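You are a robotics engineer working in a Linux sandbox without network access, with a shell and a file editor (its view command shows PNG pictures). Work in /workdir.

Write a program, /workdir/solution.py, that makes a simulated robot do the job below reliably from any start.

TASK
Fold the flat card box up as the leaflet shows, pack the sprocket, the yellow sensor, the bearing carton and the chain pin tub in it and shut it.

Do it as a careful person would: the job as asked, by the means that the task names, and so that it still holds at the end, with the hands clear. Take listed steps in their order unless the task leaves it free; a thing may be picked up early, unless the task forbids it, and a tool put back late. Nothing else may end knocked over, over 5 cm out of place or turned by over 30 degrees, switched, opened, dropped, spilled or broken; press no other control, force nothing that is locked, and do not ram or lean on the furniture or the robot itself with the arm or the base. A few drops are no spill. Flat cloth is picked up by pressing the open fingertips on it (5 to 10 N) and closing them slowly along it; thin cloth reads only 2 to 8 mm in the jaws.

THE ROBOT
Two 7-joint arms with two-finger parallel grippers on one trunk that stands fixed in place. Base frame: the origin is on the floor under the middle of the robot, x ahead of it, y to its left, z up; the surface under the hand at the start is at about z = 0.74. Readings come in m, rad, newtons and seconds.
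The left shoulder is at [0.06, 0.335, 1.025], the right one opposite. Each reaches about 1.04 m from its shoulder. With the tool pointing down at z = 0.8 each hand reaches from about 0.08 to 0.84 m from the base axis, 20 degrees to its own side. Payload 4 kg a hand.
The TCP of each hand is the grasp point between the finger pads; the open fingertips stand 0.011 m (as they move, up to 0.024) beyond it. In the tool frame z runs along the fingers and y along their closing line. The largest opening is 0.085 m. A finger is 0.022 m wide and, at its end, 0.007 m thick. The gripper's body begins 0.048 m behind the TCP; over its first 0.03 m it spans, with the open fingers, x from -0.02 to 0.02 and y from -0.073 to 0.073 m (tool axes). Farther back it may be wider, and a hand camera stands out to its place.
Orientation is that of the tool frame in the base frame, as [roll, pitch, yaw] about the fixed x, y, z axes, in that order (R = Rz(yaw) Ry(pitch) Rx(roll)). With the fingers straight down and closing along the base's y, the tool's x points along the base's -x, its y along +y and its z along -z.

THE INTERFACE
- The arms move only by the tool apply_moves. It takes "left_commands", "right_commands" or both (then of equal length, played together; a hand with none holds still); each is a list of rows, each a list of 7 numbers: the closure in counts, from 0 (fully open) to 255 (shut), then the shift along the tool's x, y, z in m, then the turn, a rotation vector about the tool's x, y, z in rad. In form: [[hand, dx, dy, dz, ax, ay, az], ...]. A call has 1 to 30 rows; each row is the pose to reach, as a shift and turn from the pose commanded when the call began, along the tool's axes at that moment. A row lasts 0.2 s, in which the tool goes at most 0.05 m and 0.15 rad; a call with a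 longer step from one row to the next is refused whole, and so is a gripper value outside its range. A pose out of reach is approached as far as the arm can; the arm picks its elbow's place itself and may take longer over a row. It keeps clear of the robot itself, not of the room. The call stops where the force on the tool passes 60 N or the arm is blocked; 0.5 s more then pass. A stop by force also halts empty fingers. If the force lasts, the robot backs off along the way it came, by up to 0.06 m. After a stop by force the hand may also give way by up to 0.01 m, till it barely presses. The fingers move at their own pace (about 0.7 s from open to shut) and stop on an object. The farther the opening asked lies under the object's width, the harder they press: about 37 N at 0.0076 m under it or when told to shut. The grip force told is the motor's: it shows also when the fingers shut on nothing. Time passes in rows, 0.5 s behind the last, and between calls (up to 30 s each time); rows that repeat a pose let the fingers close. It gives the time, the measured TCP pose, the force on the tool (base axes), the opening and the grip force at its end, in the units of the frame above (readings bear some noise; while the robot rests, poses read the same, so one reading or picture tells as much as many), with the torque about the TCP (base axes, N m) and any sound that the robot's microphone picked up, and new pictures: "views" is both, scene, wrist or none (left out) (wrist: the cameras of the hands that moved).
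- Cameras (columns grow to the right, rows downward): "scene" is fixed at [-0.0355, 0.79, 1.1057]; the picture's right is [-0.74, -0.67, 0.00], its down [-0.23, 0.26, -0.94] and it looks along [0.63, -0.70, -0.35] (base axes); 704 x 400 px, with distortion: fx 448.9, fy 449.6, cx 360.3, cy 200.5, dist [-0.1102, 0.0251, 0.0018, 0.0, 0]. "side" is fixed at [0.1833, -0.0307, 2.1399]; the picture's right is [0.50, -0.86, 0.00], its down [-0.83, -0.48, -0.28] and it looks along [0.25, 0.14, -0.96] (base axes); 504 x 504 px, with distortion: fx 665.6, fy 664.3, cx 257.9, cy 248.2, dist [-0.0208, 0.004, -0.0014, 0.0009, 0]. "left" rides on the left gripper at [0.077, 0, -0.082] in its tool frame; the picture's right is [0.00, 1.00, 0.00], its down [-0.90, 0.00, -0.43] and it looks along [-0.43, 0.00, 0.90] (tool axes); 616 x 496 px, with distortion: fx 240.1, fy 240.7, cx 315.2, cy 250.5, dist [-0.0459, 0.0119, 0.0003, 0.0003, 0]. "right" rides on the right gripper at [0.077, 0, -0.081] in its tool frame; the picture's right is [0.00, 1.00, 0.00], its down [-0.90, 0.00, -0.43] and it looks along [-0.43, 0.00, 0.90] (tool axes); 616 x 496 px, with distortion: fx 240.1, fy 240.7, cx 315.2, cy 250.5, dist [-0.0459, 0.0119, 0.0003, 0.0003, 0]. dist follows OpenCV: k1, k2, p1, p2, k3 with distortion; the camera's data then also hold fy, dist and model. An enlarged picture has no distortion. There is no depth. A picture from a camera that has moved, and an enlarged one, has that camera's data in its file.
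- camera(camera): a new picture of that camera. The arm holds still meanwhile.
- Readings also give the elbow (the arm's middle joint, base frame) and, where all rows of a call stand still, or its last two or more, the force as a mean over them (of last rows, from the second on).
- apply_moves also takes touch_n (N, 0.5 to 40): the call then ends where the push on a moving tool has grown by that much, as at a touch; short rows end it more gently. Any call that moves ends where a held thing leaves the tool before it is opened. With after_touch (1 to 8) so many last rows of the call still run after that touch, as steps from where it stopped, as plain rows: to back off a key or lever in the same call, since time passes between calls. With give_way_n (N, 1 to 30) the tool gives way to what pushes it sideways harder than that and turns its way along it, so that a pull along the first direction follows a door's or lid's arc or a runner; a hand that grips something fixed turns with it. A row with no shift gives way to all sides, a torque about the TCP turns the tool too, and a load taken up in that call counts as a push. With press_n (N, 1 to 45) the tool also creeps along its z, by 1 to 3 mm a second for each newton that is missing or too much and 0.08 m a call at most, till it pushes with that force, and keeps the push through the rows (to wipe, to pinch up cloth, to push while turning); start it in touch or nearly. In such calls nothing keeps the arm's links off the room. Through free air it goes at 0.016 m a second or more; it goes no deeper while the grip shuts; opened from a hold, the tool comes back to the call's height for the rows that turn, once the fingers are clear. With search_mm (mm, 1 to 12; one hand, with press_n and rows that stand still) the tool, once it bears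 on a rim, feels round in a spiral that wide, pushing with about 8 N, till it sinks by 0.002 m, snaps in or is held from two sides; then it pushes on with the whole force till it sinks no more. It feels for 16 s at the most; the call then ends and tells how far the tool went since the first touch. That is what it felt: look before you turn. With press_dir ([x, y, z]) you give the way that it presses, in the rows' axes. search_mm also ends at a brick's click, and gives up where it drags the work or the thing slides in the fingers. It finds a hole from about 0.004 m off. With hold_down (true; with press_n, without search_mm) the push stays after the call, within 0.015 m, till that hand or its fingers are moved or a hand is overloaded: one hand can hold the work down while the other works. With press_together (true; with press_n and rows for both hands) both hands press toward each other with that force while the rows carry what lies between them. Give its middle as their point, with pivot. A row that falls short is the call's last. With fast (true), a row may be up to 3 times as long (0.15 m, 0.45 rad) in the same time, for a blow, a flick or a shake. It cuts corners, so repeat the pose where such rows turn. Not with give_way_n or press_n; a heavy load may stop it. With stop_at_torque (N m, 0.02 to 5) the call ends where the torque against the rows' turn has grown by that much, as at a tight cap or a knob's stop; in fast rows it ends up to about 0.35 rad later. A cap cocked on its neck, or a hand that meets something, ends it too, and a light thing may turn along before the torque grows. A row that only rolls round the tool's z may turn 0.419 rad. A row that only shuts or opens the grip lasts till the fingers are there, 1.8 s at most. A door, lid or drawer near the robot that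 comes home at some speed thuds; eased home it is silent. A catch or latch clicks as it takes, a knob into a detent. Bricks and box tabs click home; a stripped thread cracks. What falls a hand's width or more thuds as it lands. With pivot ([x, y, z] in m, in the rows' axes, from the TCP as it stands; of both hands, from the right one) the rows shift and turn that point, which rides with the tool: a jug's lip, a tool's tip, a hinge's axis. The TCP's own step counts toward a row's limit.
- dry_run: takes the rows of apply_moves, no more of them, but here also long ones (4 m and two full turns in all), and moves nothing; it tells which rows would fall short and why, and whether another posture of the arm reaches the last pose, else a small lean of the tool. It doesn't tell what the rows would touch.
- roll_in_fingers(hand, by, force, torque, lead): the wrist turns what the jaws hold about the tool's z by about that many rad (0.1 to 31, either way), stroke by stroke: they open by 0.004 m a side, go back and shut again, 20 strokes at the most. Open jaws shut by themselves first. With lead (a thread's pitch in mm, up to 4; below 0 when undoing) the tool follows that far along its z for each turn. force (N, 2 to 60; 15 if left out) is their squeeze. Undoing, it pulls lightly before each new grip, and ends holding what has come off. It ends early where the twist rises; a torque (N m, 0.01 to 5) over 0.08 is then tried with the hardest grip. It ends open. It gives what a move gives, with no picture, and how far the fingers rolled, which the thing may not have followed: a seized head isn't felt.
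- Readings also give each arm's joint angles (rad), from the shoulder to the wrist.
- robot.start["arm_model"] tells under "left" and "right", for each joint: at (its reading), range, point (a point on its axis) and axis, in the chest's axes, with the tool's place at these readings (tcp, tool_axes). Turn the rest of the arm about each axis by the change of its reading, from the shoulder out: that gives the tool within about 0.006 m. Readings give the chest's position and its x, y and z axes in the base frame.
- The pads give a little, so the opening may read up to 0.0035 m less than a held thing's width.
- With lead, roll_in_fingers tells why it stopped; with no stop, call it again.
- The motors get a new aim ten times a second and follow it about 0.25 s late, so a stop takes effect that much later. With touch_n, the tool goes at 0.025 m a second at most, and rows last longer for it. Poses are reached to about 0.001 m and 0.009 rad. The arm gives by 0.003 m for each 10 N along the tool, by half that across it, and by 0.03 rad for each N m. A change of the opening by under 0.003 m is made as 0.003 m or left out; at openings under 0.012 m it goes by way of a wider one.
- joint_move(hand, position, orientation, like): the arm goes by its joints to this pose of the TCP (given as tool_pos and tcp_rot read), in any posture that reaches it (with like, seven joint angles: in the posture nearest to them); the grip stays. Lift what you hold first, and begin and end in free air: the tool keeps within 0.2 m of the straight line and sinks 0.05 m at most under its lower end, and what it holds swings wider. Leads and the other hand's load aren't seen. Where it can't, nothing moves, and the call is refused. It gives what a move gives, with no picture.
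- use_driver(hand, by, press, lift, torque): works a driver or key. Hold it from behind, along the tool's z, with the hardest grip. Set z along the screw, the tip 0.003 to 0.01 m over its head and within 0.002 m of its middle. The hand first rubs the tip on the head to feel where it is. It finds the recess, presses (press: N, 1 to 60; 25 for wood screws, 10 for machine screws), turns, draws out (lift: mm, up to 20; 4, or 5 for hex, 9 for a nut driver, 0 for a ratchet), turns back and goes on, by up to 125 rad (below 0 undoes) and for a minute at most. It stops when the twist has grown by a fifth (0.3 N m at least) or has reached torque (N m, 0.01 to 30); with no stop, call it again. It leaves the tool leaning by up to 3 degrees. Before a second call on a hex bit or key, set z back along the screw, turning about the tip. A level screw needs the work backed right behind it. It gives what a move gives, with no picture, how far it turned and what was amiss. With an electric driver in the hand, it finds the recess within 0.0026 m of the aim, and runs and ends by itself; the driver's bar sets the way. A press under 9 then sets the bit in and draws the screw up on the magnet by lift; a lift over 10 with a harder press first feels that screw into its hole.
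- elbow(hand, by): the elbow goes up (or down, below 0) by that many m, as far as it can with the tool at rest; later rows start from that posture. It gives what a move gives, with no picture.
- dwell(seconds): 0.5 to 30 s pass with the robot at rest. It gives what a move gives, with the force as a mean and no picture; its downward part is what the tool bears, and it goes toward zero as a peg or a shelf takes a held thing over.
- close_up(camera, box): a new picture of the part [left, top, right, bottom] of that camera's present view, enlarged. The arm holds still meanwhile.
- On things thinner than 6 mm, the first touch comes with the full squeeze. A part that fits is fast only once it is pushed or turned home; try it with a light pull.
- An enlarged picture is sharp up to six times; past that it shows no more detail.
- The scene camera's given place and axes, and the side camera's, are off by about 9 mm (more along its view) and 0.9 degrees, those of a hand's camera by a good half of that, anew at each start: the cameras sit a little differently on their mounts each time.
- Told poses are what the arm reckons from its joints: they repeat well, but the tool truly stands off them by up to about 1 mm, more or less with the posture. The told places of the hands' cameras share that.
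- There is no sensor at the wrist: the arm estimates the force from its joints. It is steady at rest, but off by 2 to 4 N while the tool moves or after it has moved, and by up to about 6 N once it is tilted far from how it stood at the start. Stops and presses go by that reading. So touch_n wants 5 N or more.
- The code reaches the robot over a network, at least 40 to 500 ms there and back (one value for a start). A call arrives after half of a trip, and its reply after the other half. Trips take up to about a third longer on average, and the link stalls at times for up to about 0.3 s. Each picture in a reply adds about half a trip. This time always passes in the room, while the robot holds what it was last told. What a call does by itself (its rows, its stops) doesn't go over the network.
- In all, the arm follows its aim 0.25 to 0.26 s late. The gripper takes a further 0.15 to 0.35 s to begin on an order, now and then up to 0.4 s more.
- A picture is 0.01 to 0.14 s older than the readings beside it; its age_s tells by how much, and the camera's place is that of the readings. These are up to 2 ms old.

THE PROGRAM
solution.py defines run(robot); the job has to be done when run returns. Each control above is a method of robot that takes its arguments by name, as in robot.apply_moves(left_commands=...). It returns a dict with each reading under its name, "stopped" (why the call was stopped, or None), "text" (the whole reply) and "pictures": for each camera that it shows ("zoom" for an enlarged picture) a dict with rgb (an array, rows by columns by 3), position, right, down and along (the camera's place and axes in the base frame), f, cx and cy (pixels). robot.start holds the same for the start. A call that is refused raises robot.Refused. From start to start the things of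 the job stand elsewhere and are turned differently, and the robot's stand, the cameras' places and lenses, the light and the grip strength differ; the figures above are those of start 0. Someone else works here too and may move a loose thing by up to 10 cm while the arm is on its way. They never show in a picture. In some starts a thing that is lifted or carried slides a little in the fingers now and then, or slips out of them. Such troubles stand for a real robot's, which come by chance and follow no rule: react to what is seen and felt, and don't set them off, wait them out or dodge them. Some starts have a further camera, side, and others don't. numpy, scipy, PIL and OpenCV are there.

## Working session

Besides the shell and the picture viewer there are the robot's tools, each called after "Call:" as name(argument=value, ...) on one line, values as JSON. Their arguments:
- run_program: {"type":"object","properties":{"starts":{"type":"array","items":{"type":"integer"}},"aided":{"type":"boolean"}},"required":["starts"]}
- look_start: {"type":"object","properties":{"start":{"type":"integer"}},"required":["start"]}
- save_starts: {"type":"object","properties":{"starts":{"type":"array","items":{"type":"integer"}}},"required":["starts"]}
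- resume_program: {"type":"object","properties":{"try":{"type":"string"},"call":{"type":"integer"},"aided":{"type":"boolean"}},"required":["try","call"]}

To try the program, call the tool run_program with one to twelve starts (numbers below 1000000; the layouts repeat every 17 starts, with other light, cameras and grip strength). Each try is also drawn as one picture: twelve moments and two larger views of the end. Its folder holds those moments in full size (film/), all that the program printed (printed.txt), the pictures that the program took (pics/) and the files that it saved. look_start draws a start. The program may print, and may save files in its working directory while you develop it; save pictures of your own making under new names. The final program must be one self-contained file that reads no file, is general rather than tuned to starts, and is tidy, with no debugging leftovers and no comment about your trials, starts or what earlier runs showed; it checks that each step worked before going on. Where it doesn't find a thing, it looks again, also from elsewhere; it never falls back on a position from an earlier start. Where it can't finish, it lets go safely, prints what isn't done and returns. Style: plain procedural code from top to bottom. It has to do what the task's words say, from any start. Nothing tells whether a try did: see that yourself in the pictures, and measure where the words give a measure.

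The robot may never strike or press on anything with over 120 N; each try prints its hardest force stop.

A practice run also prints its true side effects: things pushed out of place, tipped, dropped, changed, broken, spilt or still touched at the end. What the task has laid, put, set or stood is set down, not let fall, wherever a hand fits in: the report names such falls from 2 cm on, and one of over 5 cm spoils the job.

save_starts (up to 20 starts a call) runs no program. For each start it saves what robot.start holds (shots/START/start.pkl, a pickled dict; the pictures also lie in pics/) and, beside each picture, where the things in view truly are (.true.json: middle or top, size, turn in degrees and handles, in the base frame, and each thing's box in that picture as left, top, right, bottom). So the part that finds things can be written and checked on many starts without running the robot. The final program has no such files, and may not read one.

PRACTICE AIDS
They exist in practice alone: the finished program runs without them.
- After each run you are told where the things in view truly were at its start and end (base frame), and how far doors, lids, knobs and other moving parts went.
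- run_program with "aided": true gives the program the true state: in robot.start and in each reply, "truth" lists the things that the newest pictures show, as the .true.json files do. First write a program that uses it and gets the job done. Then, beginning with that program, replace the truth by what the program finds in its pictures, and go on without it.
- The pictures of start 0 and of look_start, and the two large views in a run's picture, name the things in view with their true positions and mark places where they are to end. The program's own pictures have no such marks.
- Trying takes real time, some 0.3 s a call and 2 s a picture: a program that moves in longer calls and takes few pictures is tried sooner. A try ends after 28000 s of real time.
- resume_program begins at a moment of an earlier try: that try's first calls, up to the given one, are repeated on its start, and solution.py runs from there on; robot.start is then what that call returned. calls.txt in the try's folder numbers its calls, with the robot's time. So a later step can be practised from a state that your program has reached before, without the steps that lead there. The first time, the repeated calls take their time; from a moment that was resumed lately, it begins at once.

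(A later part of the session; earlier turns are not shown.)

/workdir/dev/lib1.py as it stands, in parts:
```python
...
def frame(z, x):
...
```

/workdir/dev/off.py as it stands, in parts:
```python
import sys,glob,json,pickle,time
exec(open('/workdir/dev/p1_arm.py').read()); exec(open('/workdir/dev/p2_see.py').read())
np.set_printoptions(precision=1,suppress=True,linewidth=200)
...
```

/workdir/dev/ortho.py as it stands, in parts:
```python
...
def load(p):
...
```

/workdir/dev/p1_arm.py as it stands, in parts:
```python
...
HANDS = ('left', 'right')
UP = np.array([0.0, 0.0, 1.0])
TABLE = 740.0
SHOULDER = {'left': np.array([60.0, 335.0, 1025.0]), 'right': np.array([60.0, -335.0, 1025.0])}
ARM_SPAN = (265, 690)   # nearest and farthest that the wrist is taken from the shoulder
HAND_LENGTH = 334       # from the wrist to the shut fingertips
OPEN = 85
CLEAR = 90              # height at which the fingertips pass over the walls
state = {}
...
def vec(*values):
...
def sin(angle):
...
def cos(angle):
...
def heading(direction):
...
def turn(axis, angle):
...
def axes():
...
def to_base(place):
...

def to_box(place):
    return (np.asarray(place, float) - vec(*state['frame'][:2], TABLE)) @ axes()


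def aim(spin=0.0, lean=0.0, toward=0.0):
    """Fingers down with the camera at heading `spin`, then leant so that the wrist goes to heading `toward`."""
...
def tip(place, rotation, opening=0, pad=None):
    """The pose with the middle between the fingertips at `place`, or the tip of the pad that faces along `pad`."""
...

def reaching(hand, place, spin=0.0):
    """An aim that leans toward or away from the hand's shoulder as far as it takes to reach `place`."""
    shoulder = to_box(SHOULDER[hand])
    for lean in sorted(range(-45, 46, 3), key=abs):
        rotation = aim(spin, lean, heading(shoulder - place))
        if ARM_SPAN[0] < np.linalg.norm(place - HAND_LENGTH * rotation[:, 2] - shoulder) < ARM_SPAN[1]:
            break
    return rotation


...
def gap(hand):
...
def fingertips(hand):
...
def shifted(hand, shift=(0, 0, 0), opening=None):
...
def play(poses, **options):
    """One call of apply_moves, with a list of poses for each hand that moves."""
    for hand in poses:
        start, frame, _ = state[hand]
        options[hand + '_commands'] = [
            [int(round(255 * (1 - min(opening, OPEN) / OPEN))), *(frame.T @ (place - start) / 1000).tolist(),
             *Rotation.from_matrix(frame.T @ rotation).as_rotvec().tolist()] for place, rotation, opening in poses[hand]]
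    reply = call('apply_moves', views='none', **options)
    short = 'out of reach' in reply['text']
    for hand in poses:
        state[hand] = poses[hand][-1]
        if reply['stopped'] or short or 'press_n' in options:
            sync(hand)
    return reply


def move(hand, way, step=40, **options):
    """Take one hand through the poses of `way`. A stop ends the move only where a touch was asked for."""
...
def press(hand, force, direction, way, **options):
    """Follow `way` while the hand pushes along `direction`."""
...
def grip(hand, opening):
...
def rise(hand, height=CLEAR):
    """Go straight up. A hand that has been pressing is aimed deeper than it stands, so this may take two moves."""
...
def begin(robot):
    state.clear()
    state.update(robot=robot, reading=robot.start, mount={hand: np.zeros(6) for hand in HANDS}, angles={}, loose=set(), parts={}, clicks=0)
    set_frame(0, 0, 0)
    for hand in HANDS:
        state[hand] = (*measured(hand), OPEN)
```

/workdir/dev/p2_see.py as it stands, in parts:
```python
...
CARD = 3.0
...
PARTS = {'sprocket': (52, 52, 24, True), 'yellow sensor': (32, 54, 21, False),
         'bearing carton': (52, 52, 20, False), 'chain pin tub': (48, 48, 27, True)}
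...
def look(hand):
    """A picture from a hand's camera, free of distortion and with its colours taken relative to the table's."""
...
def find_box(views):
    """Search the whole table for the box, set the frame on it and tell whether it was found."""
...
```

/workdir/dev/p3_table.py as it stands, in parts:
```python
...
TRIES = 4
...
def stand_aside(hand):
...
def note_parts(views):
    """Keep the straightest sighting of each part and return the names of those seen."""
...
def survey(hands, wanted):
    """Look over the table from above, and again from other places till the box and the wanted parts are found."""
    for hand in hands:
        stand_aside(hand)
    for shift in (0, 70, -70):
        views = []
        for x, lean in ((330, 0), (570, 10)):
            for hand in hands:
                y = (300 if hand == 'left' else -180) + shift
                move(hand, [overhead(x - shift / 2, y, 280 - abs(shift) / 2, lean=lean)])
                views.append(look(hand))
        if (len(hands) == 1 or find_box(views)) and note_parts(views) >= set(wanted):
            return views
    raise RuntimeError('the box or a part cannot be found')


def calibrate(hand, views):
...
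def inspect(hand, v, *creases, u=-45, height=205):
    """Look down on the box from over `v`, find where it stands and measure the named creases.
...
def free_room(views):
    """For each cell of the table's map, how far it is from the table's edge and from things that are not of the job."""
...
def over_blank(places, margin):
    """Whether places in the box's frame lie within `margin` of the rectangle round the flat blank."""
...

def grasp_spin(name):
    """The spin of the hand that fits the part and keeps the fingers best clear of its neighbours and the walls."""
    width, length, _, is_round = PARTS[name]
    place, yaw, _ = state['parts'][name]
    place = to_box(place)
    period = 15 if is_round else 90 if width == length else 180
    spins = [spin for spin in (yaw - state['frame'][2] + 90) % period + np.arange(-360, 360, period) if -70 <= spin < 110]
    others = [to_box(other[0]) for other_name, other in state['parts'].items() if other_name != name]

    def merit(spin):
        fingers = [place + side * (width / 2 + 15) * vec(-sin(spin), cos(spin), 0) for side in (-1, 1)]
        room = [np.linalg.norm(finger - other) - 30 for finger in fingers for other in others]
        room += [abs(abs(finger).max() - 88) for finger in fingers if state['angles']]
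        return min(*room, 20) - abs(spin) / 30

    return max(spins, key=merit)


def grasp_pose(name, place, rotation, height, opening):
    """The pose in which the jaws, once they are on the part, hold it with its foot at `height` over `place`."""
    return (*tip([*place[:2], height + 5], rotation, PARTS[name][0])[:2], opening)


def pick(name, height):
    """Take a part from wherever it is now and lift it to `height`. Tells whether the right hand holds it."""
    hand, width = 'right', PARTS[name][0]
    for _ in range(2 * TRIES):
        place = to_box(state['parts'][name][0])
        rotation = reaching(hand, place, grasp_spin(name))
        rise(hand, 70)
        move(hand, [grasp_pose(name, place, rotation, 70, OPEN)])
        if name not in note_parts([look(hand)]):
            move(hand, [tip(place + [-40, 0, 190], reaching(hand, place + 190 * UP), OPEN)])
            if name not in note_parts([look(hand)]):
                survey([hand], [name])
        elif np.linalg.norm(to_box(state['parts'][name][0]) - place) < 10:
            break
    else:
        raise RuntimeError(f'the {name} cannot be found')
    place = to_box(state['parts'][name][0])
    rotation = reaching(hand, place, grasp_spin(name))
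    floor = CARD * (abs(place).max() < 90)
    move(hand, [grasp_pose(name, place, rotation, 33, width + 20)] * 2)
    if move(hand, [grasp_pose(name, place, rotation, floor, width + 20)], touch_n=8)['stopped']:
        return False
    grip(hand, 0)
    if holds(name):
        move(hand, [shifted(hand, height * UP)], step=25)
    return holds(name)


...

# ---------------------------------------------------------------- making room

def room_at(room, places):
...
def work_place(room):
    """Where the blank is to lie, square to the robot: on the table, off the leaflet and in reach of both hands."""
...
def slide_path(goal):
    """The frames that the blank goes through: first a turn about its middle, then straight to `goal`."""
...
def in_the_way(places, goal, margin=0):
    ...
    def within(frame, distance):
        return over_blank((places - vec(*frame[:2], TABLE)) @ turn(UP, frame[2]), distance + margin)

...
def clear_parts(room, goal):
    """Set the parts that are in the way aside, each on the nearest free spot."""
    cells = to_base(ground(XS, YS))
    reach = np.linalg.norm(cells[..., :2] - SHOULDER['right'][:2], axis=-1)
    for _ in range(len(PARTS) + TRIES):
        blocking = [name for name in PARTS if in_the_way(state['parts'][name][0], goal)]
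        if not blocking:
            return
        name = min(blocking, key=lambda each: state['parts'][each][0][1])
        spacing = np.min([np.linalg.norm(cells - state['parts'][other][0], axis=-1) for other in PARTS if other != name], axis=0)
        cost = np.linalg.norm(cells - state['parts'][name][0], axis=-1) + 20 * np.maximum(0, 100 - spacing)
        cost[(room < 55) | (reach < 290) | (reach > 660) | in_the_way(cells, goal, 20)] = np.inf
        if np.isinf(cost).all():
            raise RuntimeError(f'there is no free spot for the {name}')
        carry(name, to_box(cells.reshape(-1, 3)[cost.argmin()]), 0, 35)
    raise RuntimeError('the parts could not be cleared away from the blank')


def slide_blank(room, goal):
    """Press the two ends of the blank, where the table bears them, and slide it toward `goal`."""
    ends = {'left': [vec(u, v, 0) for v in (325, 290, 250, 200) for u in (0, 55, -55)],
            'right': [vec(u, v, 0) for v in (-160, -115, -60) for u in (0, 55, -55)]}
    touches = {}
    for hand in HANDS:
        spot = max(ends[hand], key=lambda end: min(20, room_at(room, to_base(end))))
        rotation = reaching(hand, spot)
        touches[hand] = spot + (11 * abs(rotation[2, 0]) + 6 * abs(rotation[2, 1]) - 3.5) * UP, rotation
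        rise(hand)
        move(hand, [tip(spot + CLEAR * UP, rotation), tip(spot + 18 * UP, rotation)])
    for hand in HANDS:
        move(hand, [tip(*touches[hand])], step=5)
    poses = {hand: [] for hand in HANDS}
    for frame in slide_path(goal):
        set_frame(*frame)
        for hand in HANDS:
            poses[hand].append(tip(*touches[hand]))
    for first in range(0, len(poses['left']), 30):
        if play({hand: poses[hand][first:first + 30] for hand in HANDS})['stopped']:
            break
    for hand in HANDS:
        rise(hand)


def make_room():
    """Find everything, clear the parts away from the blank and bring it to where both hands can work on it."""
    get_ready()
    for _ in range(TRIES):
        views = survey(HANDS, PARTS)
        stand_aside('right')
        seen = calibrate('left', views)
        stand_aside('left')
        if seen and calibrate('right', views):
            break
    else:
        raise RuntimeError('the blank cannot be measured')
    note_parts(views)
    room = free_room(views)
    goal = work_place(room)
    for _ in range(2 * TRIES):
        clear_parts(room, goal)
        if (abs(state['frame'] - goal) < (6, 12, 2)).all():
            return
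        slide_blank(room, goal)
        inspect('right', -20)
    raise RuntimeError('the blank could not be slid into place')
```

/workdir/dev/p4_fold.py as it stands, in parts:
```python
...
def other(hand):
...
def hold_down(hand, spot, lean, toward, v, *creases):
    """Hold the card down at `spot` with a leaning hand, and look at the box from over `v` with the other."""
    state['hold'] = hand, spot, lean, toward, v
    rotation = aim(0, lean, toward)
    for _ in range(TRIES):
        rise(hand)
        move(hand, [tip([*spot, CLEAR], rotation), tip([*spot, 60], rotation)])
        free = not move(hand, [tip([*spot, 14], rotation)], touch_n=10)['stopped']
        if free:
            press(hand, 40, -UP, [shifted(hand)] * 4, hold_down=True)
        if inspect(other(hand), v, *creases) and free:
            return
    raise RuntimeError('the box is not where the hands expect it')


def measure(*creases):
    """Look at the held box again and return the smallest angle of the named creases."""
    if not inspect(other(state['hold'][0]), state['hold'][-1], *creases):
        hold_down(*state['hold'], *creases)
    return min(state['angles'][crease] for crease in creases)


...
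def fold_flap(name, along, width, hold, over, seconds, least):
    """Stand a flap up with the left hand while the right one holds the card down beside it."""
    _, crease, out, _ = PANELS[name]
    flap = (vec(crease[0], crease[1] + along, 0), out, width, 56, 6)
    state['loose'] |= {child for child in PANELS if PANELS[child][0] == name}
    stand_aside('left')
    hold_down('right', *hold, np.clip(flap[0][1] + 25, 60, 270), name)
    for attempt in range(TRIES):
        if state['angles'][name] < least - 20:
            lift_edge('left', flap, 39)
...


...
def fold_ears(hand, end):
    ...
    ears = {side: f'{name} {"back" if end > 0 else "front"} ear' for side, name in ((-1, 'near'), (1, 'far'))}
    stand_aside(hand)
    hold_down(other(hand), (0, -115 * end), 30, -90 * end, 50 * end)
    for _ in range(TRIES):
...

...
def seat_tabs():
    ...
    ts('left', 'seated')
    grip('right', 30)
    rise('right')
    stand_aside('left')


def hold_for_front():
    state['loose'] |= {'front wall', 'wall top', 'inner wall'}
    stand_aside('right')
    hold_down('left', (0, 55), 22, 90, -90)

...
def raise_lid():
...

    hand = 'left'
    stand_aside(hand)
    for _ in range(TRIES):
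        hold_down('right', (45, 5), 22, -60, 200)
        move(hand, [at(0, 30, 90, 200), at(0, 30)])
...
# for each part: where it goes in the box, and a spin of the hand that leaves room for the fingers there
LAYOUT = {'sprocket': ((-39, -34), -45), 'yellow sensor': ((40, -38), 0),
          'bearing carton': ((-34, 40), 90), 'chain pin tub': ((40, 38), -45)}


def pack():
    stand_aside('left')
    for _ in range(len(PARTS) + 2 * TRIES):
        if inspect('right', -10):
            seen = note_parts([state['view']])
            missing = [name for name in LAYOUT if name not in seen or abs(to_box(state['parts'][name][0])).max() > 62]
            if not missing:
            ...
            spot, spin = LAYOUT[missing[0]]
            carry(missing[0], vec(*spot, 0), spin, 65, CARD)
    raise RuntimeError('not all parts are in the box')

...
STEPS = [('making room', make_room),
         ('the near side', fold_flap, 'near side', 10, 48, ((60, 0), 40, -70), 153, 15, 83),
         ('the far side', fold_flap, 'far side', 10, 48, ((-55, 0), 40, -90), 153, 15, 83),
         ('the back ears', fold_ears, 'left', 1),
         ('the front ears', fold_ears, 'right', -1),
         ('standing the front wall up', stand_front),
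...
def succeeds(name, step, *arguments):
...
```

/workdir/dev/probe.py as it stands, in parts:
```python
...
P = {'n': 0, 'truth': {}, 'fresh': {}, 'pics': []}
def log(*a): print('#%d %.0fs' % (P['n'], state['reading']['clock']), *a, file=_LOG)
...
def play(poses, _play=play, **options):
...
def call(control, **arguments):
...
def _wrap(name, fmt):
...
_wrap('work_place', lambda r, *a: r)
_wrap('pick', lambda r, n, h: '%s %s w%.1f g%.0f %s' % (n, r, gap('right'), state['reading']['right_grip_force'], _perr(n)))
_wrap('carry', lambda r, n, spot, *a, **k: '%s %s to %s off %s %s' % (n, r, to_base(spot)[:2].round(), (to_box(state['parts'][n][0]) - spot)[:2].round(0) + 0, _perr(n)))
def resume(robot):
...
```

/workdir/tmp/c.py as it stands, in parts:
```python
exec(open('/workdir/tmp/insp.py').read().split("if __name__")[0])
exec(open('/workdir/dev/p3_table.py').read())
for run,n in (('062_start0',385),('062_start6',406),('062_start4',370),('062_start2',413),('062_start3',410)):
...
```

```bash
cd /workdir && mkdir -p bak && cp -r dev bak/dev_064 && python3 - <<'E'
def sub(path, *pairs):
    s=open(path).read()
    for a,b in pairs:
        assert s.count(a)==1,(s.count(a),a)
        s=s.replace(a,b)
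    open(path,'w').write(s)

sub('dev/p1_arm.py',
('''def reaching(hand, place, spin=0.0):
    """An aim that leans toward or away from the hand's shoulder as far as it takes to reach `place`."""
    shoulder = to_box(SHOULDER[hand])
    for lean in sorted(range(-45, 46, 3), key=abs):
        rotation = aim(spin, lean, heading(shoulder - place))
        if ARM_SPAN[0] < np.linalg.norm(place - HAND_LENGTH * rotation[:, 2] - shoulder) < ARM_SPAN[1]:
            break
    return rotation
''','''def reaching(hand, place, spin=0.0, frames=None):
    """An aim that leans toward or away from the hand's shoulder as far as it takes to reach `place`, in each of `frames`."""
    shoulders = np.array([to_box(SHOULDER[hand], frame) for frame in frames or [state['frame']]])

    def strain(rotation):
        spans = np.linalg.norm(place - HAND_LENGTH * rotation[:, 2] - shoulders, axis=1)
        return max(0, ARM_SPAN[0] - spans.min(), spans.max() - ARM_SPAN[1])

    return min((aim(spin, lean, heading(shoulders.mean(0) - place)) for lean in sorted(range(-45, 46, 3), key=abs)), key=strain)
'''),
('''def to_box(place):
    return (np.asarray(place, float) - vec(*state['frame'][:2], TABLE)) @ axes()
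''','''def to_box(place, frame=None):
    x, y, yaw = state['frame'] if frame is None else frame
    return (np.asarray(place, float) - vec(x, y, TABLE)) @ turn(UP, yaw)
'''),
('''    reply = call('apply_moves', views='none', **options)
    short = 'out of reach' in reply['text']
    for hand in poses:
        state[hand] = poses[hand][-1]
        if reply['stopped'] or short or 'press_n' in options:
''','''    reply = call('apply_moves', views='none', **options)
    reply['short'] = 'out of reach' in reply['text']
    for hand in poses:
        state[hand] = poses[hand][-1]
        if reply['stopped'] or reply['short'] or 'press_n' in options:
'''))

s=open('dev/p3_table.py').read()
i=s.index('def pick('); j=s.index('# ---------------------------------------------------------------- making room')
s=s[:i]+'''def carrying_height():
    return 65 if state['angles'] else 35


def floor_at(place):
    return CARD * (abs(place[:2]).max() < 90)


def holds(name):
    return abs(gap('right') - PARTS[name][0]) < 9


def hover_over(name):
    """Bring the open right hand over a part, wherever it is now."""
    hand = 'right'
    for _ in range(2 * TRIES):
        place = to_box(state['parts'][name][0])
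        rise(hand, 70)
        move(hand, [grasp_pose(name, place, reaching(hand, place, grasp_spin(name)), 70, OPEN)])
        if name not in note_parts([look(hand)]):
            move(hand, [tip(place + [-40, 0, 190], reaching(hand, place + 190 * UP), OPEN)])
            if name not in note_parts([look(hand)]):
                survey([hand], [name])
        elif np.linalg.norm(to_box(state['parts'][name][0]) - place) < 10:
            return
    raise RuntimeError(f'the {name} cannot be found')


def pick(name, place, rotation):
    """Take a part and lift it. Tells whether the right hand holds it."""
    hand, opening = 'right', PARTS[name][0] + 20
    move(hand, [grasp_pose(name, place, rotation, max(33, carrying_height() - 15), opening)] * 2)
    if move(hand, [grasp_pose(name, place, rotation, floor_at(place), opening)], touch_n=8)['stopped']:
        return False
    grip(hand, 0)
    if holds(name):
        move(hand, [shifted(hand, carrying_height() * UP)], step=25)
    return holds(name)


def put(name, place, rotation):
    """Take the held part to `place` and lower it by touch. Tells whether it got down, and lifts it again if not."""
    hand, above = 'right', grasp_pose(name, place, rotation, carrying_height(), 0)
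    move(hand, [above], step=25)
    if not holds(name):
        return False
    move(hand, [grasp_pose(name, place, rotation, floor_at(place) - 1, 0)], step=4, touch_n=7)
    if fingertips(hand)[2] > floor_at(place) + 15:
        move(hand, [above], step=25)
        return False
    state['parts'][name] = (to_base(place), 0, 0)
    return holds(name)


def carry(name, spot, spin):
    """Move a part to `spot`, or back if something is in the way there. Tells whether it was set down and is seen on the spot."""
    hand = 'right'
    hover_over(name)
    origin = to_box(state['parts'][name][0])
    rotation = reaching(hand, origin, grasp_spin(name))
    arrived = pick(name, origin, rotation) and put(name, spot, reaching(hand, spot, spin))
    if not arrived and holds(name):
        put(name, origin, rotation)
    grip(hand, PARTS[name][0] + 9)
    rise(hand)
    move(hand, [tip(spot + [-50, 0, 150], reaching(hand, spot + 150 * UP), OPEN)])
    return name in note_parts([look(hand)]) and arrived and np.linalg.norm(to_box(state['parts'][name][0]) - spot) < 12


'''+s[j:]
open('dev/p3_table.py','w').write(s)

sub('dev/p3_table.py',
("        return over_blank((places - vec(*frame[:2], TABLE)) @ turn(UP, frame[2]), distance + margin)","        return over_blank(to_box(places, frame), distance + margin)"),
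("        carry(name, to_box(cells.reshape(-1, 3)[cost.argmin()]), 0, 35)","        carry(name, to_box(cells.reshape(-1, 3)[cost.argmin()]), 0)"),
('''    ends = {'left': [vec(u, v, 0) for v in (325, 290, 250, 200) for u in (0, 55, -55)],
            'right': [vec(u, v, 0) for v in (-160, -115, -60) for u in (0, 55, -55)]}
    touches = {}
    for hand in HANDS:
        spot = max(ends[hand], key=lambda end: min(20, room_at(room, to_base(end))))
        rotation = reaching(hand, spot)
''','''    ends = {'left': (235,), 'right': (-10,)} if state['angles'] else {'left': (325, 290, 250, 200), 'right': (-160, -115, -60)}
    path, touches = slide_path(goal), {}
    for hand in HANDS:
        spot = max((vec(u, v, 0) for v in ends[hand] for u in (0, 55, -55)), key=lambda end: min(20, room_at(room, to_base(end))))
        rotation = reaching(hand, spot, frames=path)
'''),
("    for frame in slide_path(goal):\n        set_frame","    for frame in path:\n        set_frame"),
('''    for first in range(0, len(poses['left']), 30):
        if play({hand: poses[hand][first:first + 30] for hand in HANDS})['stopped']:
            break
    for hand in HANDS:
        rise(hand)

''','''    for first in range(0, len(path), 30):
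        reply = play({hand: poses[hand][first:first + 30] for hand in HANDS})
        if reply['stopped'] or reply['short']:
            break
    for hand in HANDS:
        rise(hand)


def bring_into_place(tolerance):
    """Clear the parts away and slide the card till it is within `tolerance` of the work place."""
    room, goal = state['room'], state['goal']
    for _ in range(2 * TRIES):
        clear_parts(room, goal)
        if (abs(state['frame'] - goal) < tolerance).all():
            return
        slide_blank(room, goal)
        inspect('right', -20)
    raise RuntimeError('the card could not be slid into place')

'''),
('''    room = free_room(views)
    goal = work_place(room)
    for _ in range(2 * TRIES):
        clear_parts(room, goal)
        if (abs(state['frame'] - goal) < (6, 12, 2)).all():
            return
        slide_blank(room, goal)
        inspect('right', -20)
    raise RuntimeError('the blank could not be slid into place')
''','''    state['room'] = free_room(views)
    state['goal'] = work_place(state['room'])
    bring_into_place((6, 12, 2))
'''))

sub('dev/p4_fold.py',
('''        if inspect(other(hand), v, *creases) and free:
            return
    raise''','''        if not inspect(other(hand), v, *creases):
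            bring_into_place((30, 30, 8))
            stand_aside(other(hand))
        elif free:
            return
    raise'''),
('''    if not inspect(other(state['hold'][0]), state['hold'][-1], *creases):
        hold_down(''','''    if not inspect(other(state['hold'][0]), state['hold'][-1], *creases):
        stand_aside(other(state['hold'][0]))
        hold_down('''),
('''    grip('right', 30)
    rise('right')
''','''    grip('right', 30)
    press('left', 42, -UP, [shifted('left')] * 15)
    rise('right')
'''),
('''LAYOUT = {'sprocket': ((-39, -34), -45), 'yellow sensor': ((40, -38), 0),
          'bearing carton': ((-34, 40), 90), 'chain pin tub': ((40, 38), -45)}
''','''LAYOUT = {'sprocket': ((-39, 38), 45), 'yellow sensor': ((40, 42), 0),
          'bearing carton': ((-34, -36), 90), 'chain pin tub': ((40, -34), 45)}
'''),
('''def pack():
    stand_aside('left')
''','''def pack():
    """Fill the back row first, so that no part is carried over another."""
    stand_aside('left')
    placed = set()
'''),
("if name not in seen or abs(","if name not in seen & placed or abs("),
('''            carry(missing[0], vec(*spot, 0), spin, 65, CARD)
''','''            if carry(missing[0], vec(*spot, 0), spin):
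                placed.add(missing[0])
'''))
sub('dev/probe.py',("_wrap('pick', lambda r, n, h:","_wrap('put', lambda r, n, *a: '%s %s z%.1f' % (n, r, fingertips('right')[2]))\n_wrap('pick', lambda r, n, *a:"))
E
./mk probe; grep -n "def move" -A18 dev/p1_arm.py | head -0; ./lg 064_start116 "carry l" 30 | cut -c1-120 | head -8
```

```text
ok
== runs/064_start116
#290 662s carry l tip [-83 97 147] F [4 2 -11] w3.1 g39 
#295 679s inspect l ok [463.1 186.9 0.8] BW~33.7 
#300 684s inspect r ok [461.2 180.7 0.2] 
#306 694s pick sprocket True w52.4 g44 
#313 704s carry sprocket True to [422 147] off [-4 3] 
#315 705s inspect r ok [461.5 180.4 0.3] 
#321 714s pick yellow sensor True w32.0 g44 
```

```bash
cd /workdir && cat > tmp/sub.py <<'E'
def sub(path, *pairs):
    s=open(path).read()
    for a,b in pairs:
        assert s.count(a)==1,(s.count(a),a)
        s=s.replace(a,b)
    open(path,'w').write(s)
E
python3 - <<'E'
import sys; sys.path.insert(0,'tmp')
from sub import sub
sub('dev/p3_table.py',
('''def bring_into_place(tolerance):
    """Clear the parts away and slide the card till it is within `tolerance` of the work place."""''','''def bring_into_place():
    """Clear the parts away and slide the card to the work place."""'''),
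("(abs(state['frame'] - goal) < tolerance)","(abs(state['frame'] - goal) < (6, 12, 2))"),
("    bring_into_place((6, 12, 2))","    bring_into_place()"),
('''        if (len(hands) == 1 or find_box(views)) and note_parts(views) >= set(wanted):
            return views
''','''        if (len(hands) == 1 or find_box(views)) and note_parts(views) >= set(wanted):
            for hand in hands:
                stand_aside(hand)
            return views
'''),
("""        views = survey(HANDS, PARTS)
        stand_aside('right')
""","""        views = survey(HANDS, PARTS)
"""))
sub('dev/p4_fold.py',
('''    for _ in range(TRIES):
        rise(hand)
        move(hand, [tip([*spot, CLEAR], rotation), tip([*spot, 60], rotation)])''','''    for _ in range(TRIES):
        if (abs(state['frame'] - state['goal']) > (30, 35, 10)).any():
            bring_into_place()
        stand_aside(other(hand))
        rise(hand)
        move(hand, [tip([*spot, CLEAR], rotation), tip([*spot, 60], rotation)])'''),
('''        if not inspect(other(hand), v, *creases):
            bring_into_place((30, 30, 8))
            stand_aside(other(hand))
        elif free:
            return
''','''        if inspect(other(hand), v, *creases) and free:
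            return
'''),
('''        stand_aside(other(state['hold'][0]))
''',''),
('''    stand_aside('left')
    hold_down('right', *hold''','''    hold_down('right', *hold'''),
('''    stand_aside(hand)
    hold_down(other(hand), (0''','''    hold_down(other(hand), (0'''),
('''    stand_aside('right')
    hold_down('left', (0, 55)''','''    hold_down('left', (0, 55)'''),
('''    hand = 'left'
    stand_aside(hand)
    for _ in range(TRIES):
        hold_down''','''    hand = 'left'
    for _ in range(TRIES):
        hold_down'''))
E
cat > dev/r1.py <<'E'
def run(robot):
    resume(robot)
    P['truth'] = {'x': 1}
    drops = {'sprocket': (-20, -10), 'yellow sensor': (10, -62), 'bearing carton': (-55, -58), 'chain pin tub': (30, -84)}
    _put = put
    def put2(name, place, rotation):
        if name in drops:
            move('right', [grasp_pose(name, vec(*drops.pop(name), 0), rotation, 65, 0)], step=25)
            move('right', [shifted('right', opening=PARTS[name][0] + 12)] * 3); grip('right', 0)
            call('camera', camera='scene'); t = P['truth'].get(name); log('DROPPED', name, t and (to_box(1000 * vec(*t['centre'])), t['tilt']))
        return _put(name, place, rotation)
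    globals()['put'] = put2
    for step in STEPS[-2:]:
        for _ in range(2):
            if succeeds(*step): break
            for hand in sorted(HANDS, key=gap, reverse=True): succeeds('clearing', let_go, hand)
        else: break
E
./mk 064_start116 295
```

```text
ok
```

Call:
resume_program(try="064_start116", call=295, aided=true)

```text
start 116: the program ran to its end; ended at 834 s after 140 calls; force stops 0; side effects: spare eye was dropped, not set down; yellow sensor was let fall 6 cm into its place; picture: runs/066_start116/film.png
truly, at the start (base frame, m): flat card box middle [0.411, 0.2, 0.741], turned 4.0 degrees; sprocket middle [0.308, -0.051, 0.752], turned 47.0 degrees; flat card box inside top [0.411, 0.202, 0.743], turned 4.0 degrees; yellow sensor middle [0.362, -0.174, 0.75], turned -94.0 degrees; bearing carton middle [0.497, -0.209, 0.75], turned -131.0 degrees; chain pin tub middle [0.416, -0.085, 0.753], turned -90.0 degrees; flat card box right side middle [0.526, 0.208, 0.741], turned to 0.0 degrees (shut 90.0, open 0.0); flat card box right back ear middle [0.518, 0.323, 0.741], turned to 0.0 degrees (shut 90.0, open 0.0); flat card box inner wall middle [0.423, 0.031, 0.741], turned to 0.0 degrees (shut 90.0, open 0.0); flat card box back wall middle [0.403, 0.316, 0.741], turned to -0.0 degrees (shut 90.0, open 0.0); leaflet middle [0.734, 0.201, 0.873], turned -89.0 degrees; flat card box wall top middle [0.421, 0.058, 0.741], turned to -0.0 degrees (shut 90.0, open 0.0); flat card box right front ear middle [0.534, 0.091, 0.741], turned to -0.0 degrees (shut 90.0, open 0.0); flat card box front wall middle [0.419, 0.085, 0.741], turned to -0.0 degrees (shut 90.0, open 0.0); flat card box right lid wing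 middle [0.5, 0.437, 0.741], turned to 0.0 degrees (shut 90.0, open 0.0); flat card box lid middle [0.395, 0.426, 0.741], turned to 0.0 degrees (shut 90.0, open 0.0)
truly, at the end (base frame, m): flat card box middle [0.463, 0.181, 0.741], turned 1.0 degrees; sprocket middle [0.424, 0.222, 0.755], turned -131.0 degrees; flat card box inside top [0.463, 0.183, 0.743], turned 1.0 degrees; yellow sensor middle [0.476, 0.119, 0.753], turned -94.0 degrees; bearing carton middle [0.497, -0.209, 0.75], turned -131.0 degrees; chain pin tub middle [0.569, -0.13, 0.753], turned -86.0 degrees; flat card box lid flap middle [0.46, 0.458, 0.878], turned to 64.2 degrees (shut 90.0, open 0.0); flat card box left lid wing middle [0.374, 0.379, 0.831], turned to 89.6 degrees (shut 90.0, open 0.0); flat card box lid middle [0.461, 0.387, 0.813], turned to -1.7 degrees (shut 90.0, open 0.0); flat card box right lid wing middle [0.547, 0.381, 0.831], turned to 94.5 degrees (shut 90.0, open 0.0); flat card box back wall middle [0.462, 0.293, 0.755], turned to 33.3 degrees (shut 90.0, open 0.0); flat card box left back ear middle [0.397, 0.269, 0.766], turned to 89.2 degrees (shut 90.0, open 0.0); flat card box right back ear middle [0.527, 0.27, 0.766], turned to 90.2 degrees (shut 90.0, open 0.0); flat card box left side middle [0.371, 0.181, 0.766], turned to 88.9 degrees (shut 90.0, open 0.0); flat card box wall top middle [0.464, 0.093, 0.79], turned to 84.2 degrees (shut 90.0, open 0.0); flat card box right side middle [0.555, 0.182, 0.766], turned to 88.9 degrees (shut 90.0, open 0.0)
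truly, parts that move: flat card box right side turns from 90 (shut) to 0 (open) degrees: 0 at the start, 0 to 89 on the way, 88.9 at the end; flat card box right back ear turns from 90 (shut) to 0 (open) degrees: 0 at the start, 0 to 90.4 on the way, 90.2 at the end; flat card box inner wall turns from 90 (shut) to 0 (open) degrees: 0 at the start, 0 to 94.9 on the way, 94.9 at the end; flat card box back wall turns from 90 (shut) to 0 (open) degrees: -0 at the start, -0.4 to 82.9 on the way, 33.3 at the end; flat card box wall top turns from 90 (shut) to 0 (open) degrees: -0 at the start, -0 to 86.3 on the way, 84.2 at the end; flat card box right front ear turns from 90 (shut) to 0 (open) degrees: -0 at the start, -0 to 89.6 on the way, 89.6 at the end; flat card box front wall turns from 90 (shut) to 0 (open) degrees: -0 at the start, -0 to 89.8 on the way, 89.4 at the end; flat card box right lid wing turns from 90 (shut) to 0 (open) degrees: 0 at the start, 0 to 158.1 on the way, 94.5 at the end
Trouble with packing the parts: the yellow sensor cannot be found.
Trouble with packing the parts: the yellow sensor cannot be found.
```

```bash
cd /workdir && ./lg | grep -v moved | cut -c1-150
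```

```text
== runs/066_start116
#300 684s inspect r ok [461 180.5 0.3] err[2 1] y0.7 true: FW=89.4 WT=84.3 IW=94.8 BW=33.3 lid=-1.7 tuck=64.2 NS=88.9 NFE=89.6 NBE=89.2 NW=89.6 FS=88.
#306 696s pick sprocket True w52.4 g44 vis err [3 -1] tilt 0
#310 702s DROPPED sprocket (array([-24.1, -11.3, 15 ]), 0)
#311 704s put sprocket False z66.7
#315 708s carry sprocket False to [422 218] off [15 -50] vis err [0 -1] tilt 0
#317 709s inspect r ok [461.4 180.4 0.3] err[2 1] y0.7 true: FW=94.5
#323 718s pick sprocket True w52.4 g43 vis err [-5 0] tilt 0
#325 724s put sprocket True z4.8
#329 728s carry sprocket True to [422 218] off [2 4] vis err [-1 0] tilt 0
#331 729s inspect r ok [461.3 180.3 0.4] err[2 1] y0.6 true:
#337 739s pick yellow sensor True w32.0 g44 vis err [-6 0] tilt 0
#341 745s DROPPED yellow sensor (array([14.2, -61.4, 13 ]), 0)
#342 747s put yellow sensor False z68.7
#346 750s carry yellow sensor False to [501 223] off [-32 -104] vis err [-7 -1] tilt 0
#348 752s inspect r ok [461 180.5 0.5] err[2 0] y0.5 true:
#380 775s carry RAISED the yellow sensor cannot be found
#386 784s inspect r ok [460.9 180.4 0.4] err[2 1] y0.6 true:
#392 794s pick sprocket True w52.4 g43 vis err [-2 4] tilt 0
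#394 800s put sprocket True z4.1
#398 805s carry sprocket True to [422 218] off [1 5] vis err [-2 1] tilt 0
#400 806s inspect r ok [461.7 180.4 0.4] err[1 1] y0.6 true:
#432 829s carry RAISED the yellow sensor cannot be found
Trouble with packing the parts: the yellow sensor cannot be found.
Trouble with packing the parts: the yellow sensor cannot be found.
```

```bash
cd /workdir && ls runs/066_start116/pics | grep png | sed -n 1,40p | tr '\n' ' '; cat tmp/parts.py | head -40; python3 - <<'E'
import pickle
M=pickle.load(open('runs/066_start116/meta.pkl','rb'))
print([(m['n'],m['hand']) for m in M])
E
```

```text
344_left.png 349_right.png 351_right.png 359_scene.png 364_right.png 366_right.png 368_right.png 378_right.png 380_right.png 382_right.png 391_scene.png 396_right.png 398_right.png 400_right.png 402_right.png 404_right.png 406_right.png 408_right.png 410_right.png 412_right.png 414_right.png 416_right.png 418_right.png 420_right.png 422_right.png 424_right.png 426_right.png 428_right.png 430_right.png 436_right.png 439_right.png 449_right.png 451_right.png 453_right.png 455_right.png 457_right.png 459_right.png 461_right.png 463_right.png 465_right.png # parts.py run calls : show the find_parts masks
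exec(open('/workdir/tmp/insp.py').read().split("if __name__")[0])
run=sys.argv[1]; V=load_run('/workdir/runs/'+run); ST=states(run); ims=[]
for n in sys.argv[2].split(','):
    v=[v for v in V if v['meta']['n']==int(n)][0]; reset(); state.update(ST[int(n)])
    print(n,{k:(p[0][:2].round().tolist(),round(p[1])) for k,p in find_parts(v).items()})
    xs,ys=(np.arange(-130,130,1.0)+m for m in state['frame'][:2])
    px=project(v,ground(xs,ys,13)); im=sample(v['rgb'],px); sh=colours(im)
    m=np.zeros(im.shape,np.uint8)
    for k,c in dict(table=(120,60,0),card=(40,90,140),yellow=(0,255,255),green=(0,200,0),red=(0,0,255),cream=(255,255,255)).items(): m[sh[k]]=c
    ims.append(np.vstack([np.clip(im*[90,105,125],0,255).astype(np.uint8)[::-1,::-1,::-1],m[::-1,::-1]]))
cv2.imwrite('/workdir/tmp/m.png',cv2.resize(np.hstack(ims),None,fx=1.3,fy=1.3))
[(300, 'right'), (302, 'right'), (315, 'right'), (317, 'right'), (319, 'right'), (329, 'right'), (331, 'right'), (333, 'right'), (346, 'right'), (348, 'right'), (350, 'right'), (352, 'right'), (354, 'right'), (356, 'right'), (358, 'right'), (360, 'right'), (362, 'right'), (364, 'right'), (366, 'right'), (368, 'right'), (370, 'right'), (372, 'right'), (374, 'right'), (376, 'right'), (378, 'right'), (380, 'right'), (386, 'right'), (388, 'right'), (398, 'right'), (400, 'right'), (402, 'right'), (404, 'right'), (406, 'right'), (408, 'right'), (410, 'right'), (412, 'right'), (414, 'right'), (416, 'right'), (418, 'right'), (420, 'right'), (422, 'right'), (424, 'right'), (426, 'right'), (428, 'right'), (430, 'right'), (432, 'right')]
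```

```bash
cd /workdir && python3 tmp/parts.py 066_start116 346,348,350,352 && python3 - <<'E'
import cv2,numpy as np
a=cv2.imread('tmp/m.png'); b=np.hstack([cv2.resize(cv2.imread(f'runs/066_start116/pics/{n}_right.png'),(338,272)) for n in (396,398,400,402)])
cv2.imwrite('tmp/m.png',np.vstack([b[:,:a.shape[1]],a[:,:b.shape[1]]]))
E
```

```text
346 {'yellow sensor': ([469.0, 118.0], 86), 'sprocket': ([421.0, 222.0], 180)}
348 {'yellow sensor': ([471.0, 118.0], 90), 'sprocket': ([423.0, 224.0], 180)}
350 {}
352 {'yellow sensor': ([470.0, 120.0], 90), 'sprocket': ([422.0, 225.0], 180)}
```

View /workdir/tmp/m.png

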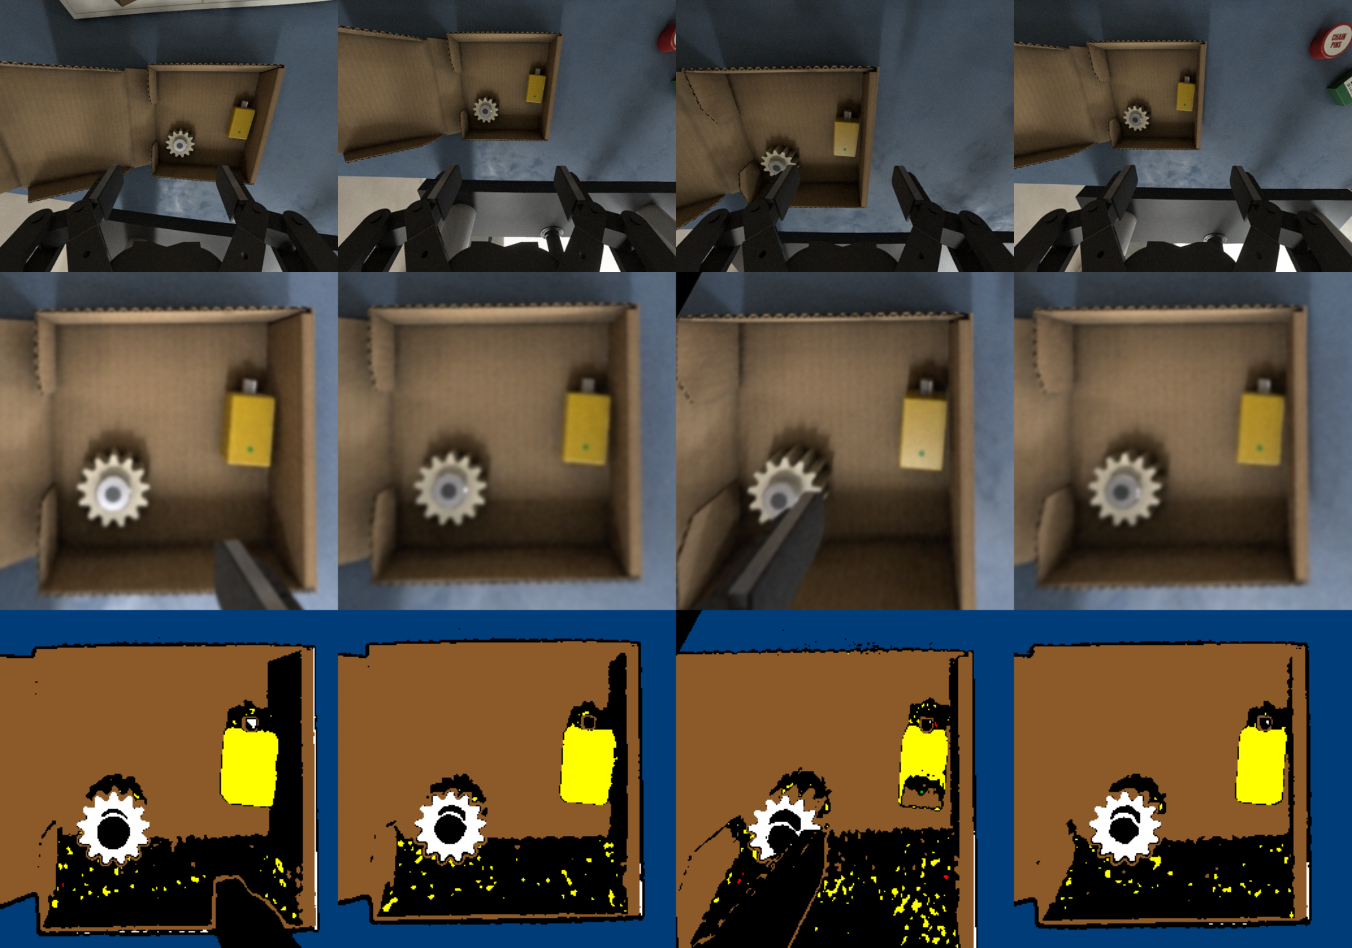

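```bash
cd /workdir && python3 - <<'E'
import sys; sys.path.insert(0,'tmp')
from sub import sub
s=open('dev/p3_table.py').read()
i=s.index('def grasp_spin('); j=s.index('def grasp_pose(')
s=s[:i]+'''def grasp(name):
    """The part's place, the aim that keeps the fingers best clear of its neighbours and the walls, and its size in the jaws."""
    width, length, _, is_round = PARTS[name]
    place, yaw, _ = state['parts'][name]
    place, across = to_box(place), yaw - state['frame'][2] + 90
    choices = [(across + turned, length if turned % 180 else width)
               for turned in range(-540, 540, 15 if is_round else 90) if -70 <= across + turned < 110]
    others = [to_box(other[0]) for other_name, other in state['parts'].items() if other_name != name]

    def merit(choice):
        spin, size = choice
        fingers = [place + side * (size / 2 + 15) * vec(-sin(spin), cos(spin), 0) for side in (-1, 1)]
        room = [np.linalg.norm(finger - other) - 30 for finger in fingers for other in others]
        room += [abs(abs(finger).max() - 88) for finger in fingers if state['angles']]
        return min(*room, 20) - abs(spin) / 30 - size / 4

    spin, size = max(choices, key=merit)
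    return place, reaching('right', place, spin), size


'''+s[j:]
i=s.index('def holds('); j=s.index('def put(')
s=s[:i]+'''def holds(name):
    return any(abs(gap('right') - size) < 9 for size in PARTS[name][:2])


def approach(name):
    """Bring the open right hand over a part, wherever it is now."""
    hand = 'right'
    for _ in range(2 * TRIES):
        place, rotation, _ = grasp(name)
        rise(hand, 70)
        for pose in (grasp_pose(name, place, rotation, 70, OPEN), tip(place + [-40, 0, 190], reaching(hand, place + 190 * UP), OPEN)):
            move(hand, [pose])
            if name in note_parts([look(hand)]):
                if np.linalg.norm(grasp(name)[0] - place) < 10:
                    return
                break
        else:
            survey([hand], [name])
    raise RuntimeError(f'the {name} cannot be found')


def pick(name, place, rotation, size):
    """Take a part and lift it. Tells whether the right hand holds it."""
    hand = 'right'
    low = max(33, carrying_height() - 15)
    move(hand, [grasp_pose(name, place, rotation, height, size + 20) for height in (70, low, low)])
    if move(hand, [grasp_pose(name, place, rotation, floor_at(place), size + 20)], touch_n=8)['stopped']:
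        return False
    grip(hand, 0)
    if holds(name):
        move(hand, [shifted(hand, carrying_height() * UP)], step=25)
    return holds(name)


'''+s[j:]
open('dev/p3_table.py','w').write(s)
sub('dev/p3_table.py',
('''    hover_over(name)
    origin = to_box(state['parts'][name][0])
    rotation = reaching(hand, origin, grasp_spin(name))
    arrived = pick(name, origin, rotation) and''','''    approach(name)
    origin, rotation, size = grasp(name)
    arrived = pick(name, origin, rotation, size) and'''),
("    grip(hand, PARTS[name][0] + 9)\n","    grip(hand, size + 9)\n"))
sub('dev/p4_fold.py',("    placed = set()\n",""),("seen & placed","seen & state['packed']"),("placed.add(","state['packed'].add("))
sub('dev/p1_arm.py',("""    state.update(robot=robot, reading=robot.start, mount={hand: np.zeros(6) for hand in HANDS}, angles={}, loose=set(), parts={}, clicks=0)
""","""    state.update(robot=robot, reading=robot.start, mount={hand: np.zeros(6) for hand in HANDS},
                 angles={}, loose=set(), parts={}, packed=set(), clicks=0)
"""))
E
./mk 064_start116 295
```

```text
ok
```

Call:
resume_program(try="064_start116", call=295, aided=true)

```text
start 116: the program ran to its end; ended at 987 s after 198 calls; force stops 0; side effects: bearing carton was let fall 4 cm into its place; picture: runs/067_start116/film.png
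truly, at the start (base frame, m): flat card box middle [0.411, 0.2, 0.741], turned 4.0 degrees; sprocket middle [0.308, -0.051, 0.752], turned 47.0 degrees; flat card box inside top [0.411, 0.202, 0.743], turned 4.0 degrees; yellow sensor middle [0.362, -0.174, 0.75], turned -94.0 degrees; bearing carton middle [0.497, -0.209, 0.75], turned -131.0 degrees; chain pin tub middle [0.416, -0.085, 0.753], turned -90.0 degrees; flat card box right side middle [0.526, 0.208, 0.741], turned to 0.0 degrees (shut 90.0, open 0.0); flat card box right back ear middle [0.518, 0.323, 0.741], turned to 0.0 degrees (shut 90.0, open 0.0); flat card box inner wall middle [0.423, 0.031, 0.741], turned to 0.0 degrees (shut 90.0, open 0.0); flat card box back wall middle [0.403, 0.316, 0.741], turned to -0.0 degrees (shut 90.0, open 0.0); leaflet middle [0.734, 0.201, 0.873], turned -89.0 degrees; flat card box wall top middle [0.421, 0.058, 0.741], turned to -0.0 degrees (shut 90.0, open 0.0); flat card box right front ear middle [0.534, 0.091, 0.741], turned to -0.0 degrees (shut 90.0, open 0.0); flat card box front wall middle [0.419, 0.085, 0.741], turned to -0.0 degrees (shut 90.0, open 0.0); flat card box right lid wing middle [0.5, 0.437, 0.741], turned to 0.0 degrees (shut 90.0, open 0.0); flat card box lid middle [0.395, 0.426, 0.741], turned to 0.0 degrees (shut 90.0, open 0.0)
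truly, at the end (base frame, m): flat card box middle [0.553, 0.235, 0.741], turned 1.0 degrees; sprocket middle [0.516, 0.274, 0.755], turned 139.0 degrees; flat card box inside top [0.553, 0.236, 0.743], turned 1.0 degrees; yellow sensor middle [0.593, 0.276, 0.753], turned -178.0 degrees; bearing carton middle [0.49, 0.184, 0.753], turned 1.0 degrees; chain pin tub middle [0.569, -0.13, 0.753], turned -86.0 degrees; flat card box left lid wing middle [0.464, 0.434, 0.829], turned to 89.5 degrees (shut 90.0, open 0.0); flat card box lid flap middle [0.55, 0.515, 0.874], turned to 64.1 degrees (shut 90.0, open 0.0); flat card box left side middle [0.462, 0.234, 0.766], turned to 89.9 degrees (shut 90.0, open 0.0); flat card box wall top middle [0.554, 0.146, 0.79], turned to 83.8 degrees (shut 90.0, open 0.0); flat card box inner wall middle [0.554, 0.15, 0.767], turned to 95.3 degrees (shut 90.0, open 0.0); flat card box front wall middle [0.554, 0.143, 0.766], turned to 89.4 degrees (shut 90.0, open 0.0); flat card box left back ear middle [0.488, 0.323, 0.766], turned to 89.2 degrees (shut 90.0, open 0.0); flat card box lid middle [0.551, 0.442, 0.811], turned to -1.6 degrees (shut 90.0, open 0.0); flat card box right front ear middle [0.617, 0.147, 0.766], turned to 89.6 degrees (shut 90.0, open 0.0); flat card box back wall middle [0.552, 0.347, 0.754], turned to 32.1 degrees (shut 90.0, open 0.0)
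truly, parts that move: flat card box right side turns from 90 (shut) to 0 (open) degrees: 0 at the start, 0 to 88.9 on the way, 88.9 at the end; flat card box right back ear turns from 90 (shut) to 0 (open) degrees: 0 at the start, 0 to 90.2 on the way, 88.1 at the end; flat card box inner wall turns from 90 (shut) to 0 (open) degrees: 0 at the start, 0 to 95.3 on the way, 95.3 at the end; flat card box back wall turns from 90 (shut) to 0 (open) degrees: -0 at the start, -0 to 34.4 on the way, 32.1 at the end; flat card box wall top turns from 90 (shut) to 0 (open) degrees: -0 at the start, -0 to 84.3 on the way, 83.8 at the end; flat card box right front ear turns from 90 (shut) to 0 (open) degrees: -0 at the start, -0 to 89.6 on the way, 89.6 at the end; flat card box front wall turns from 90 (shut) to 0 (open) degrees: -0 at the start, -0 to 89.4 on the way, 89.4 at the end; flat card box right lid wing turns from 90 (shut) to 0 (open) degrees: 0 at the start, 0 to 94.5 on the way, 94.3 at the end
Trouble with packing the parts: not all parts are in the box.
Trouble with packing the parts: the right hand could not finish a move (out of reach).
Trouble with clearing: the right hand could not finish a move (out of reach).
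```

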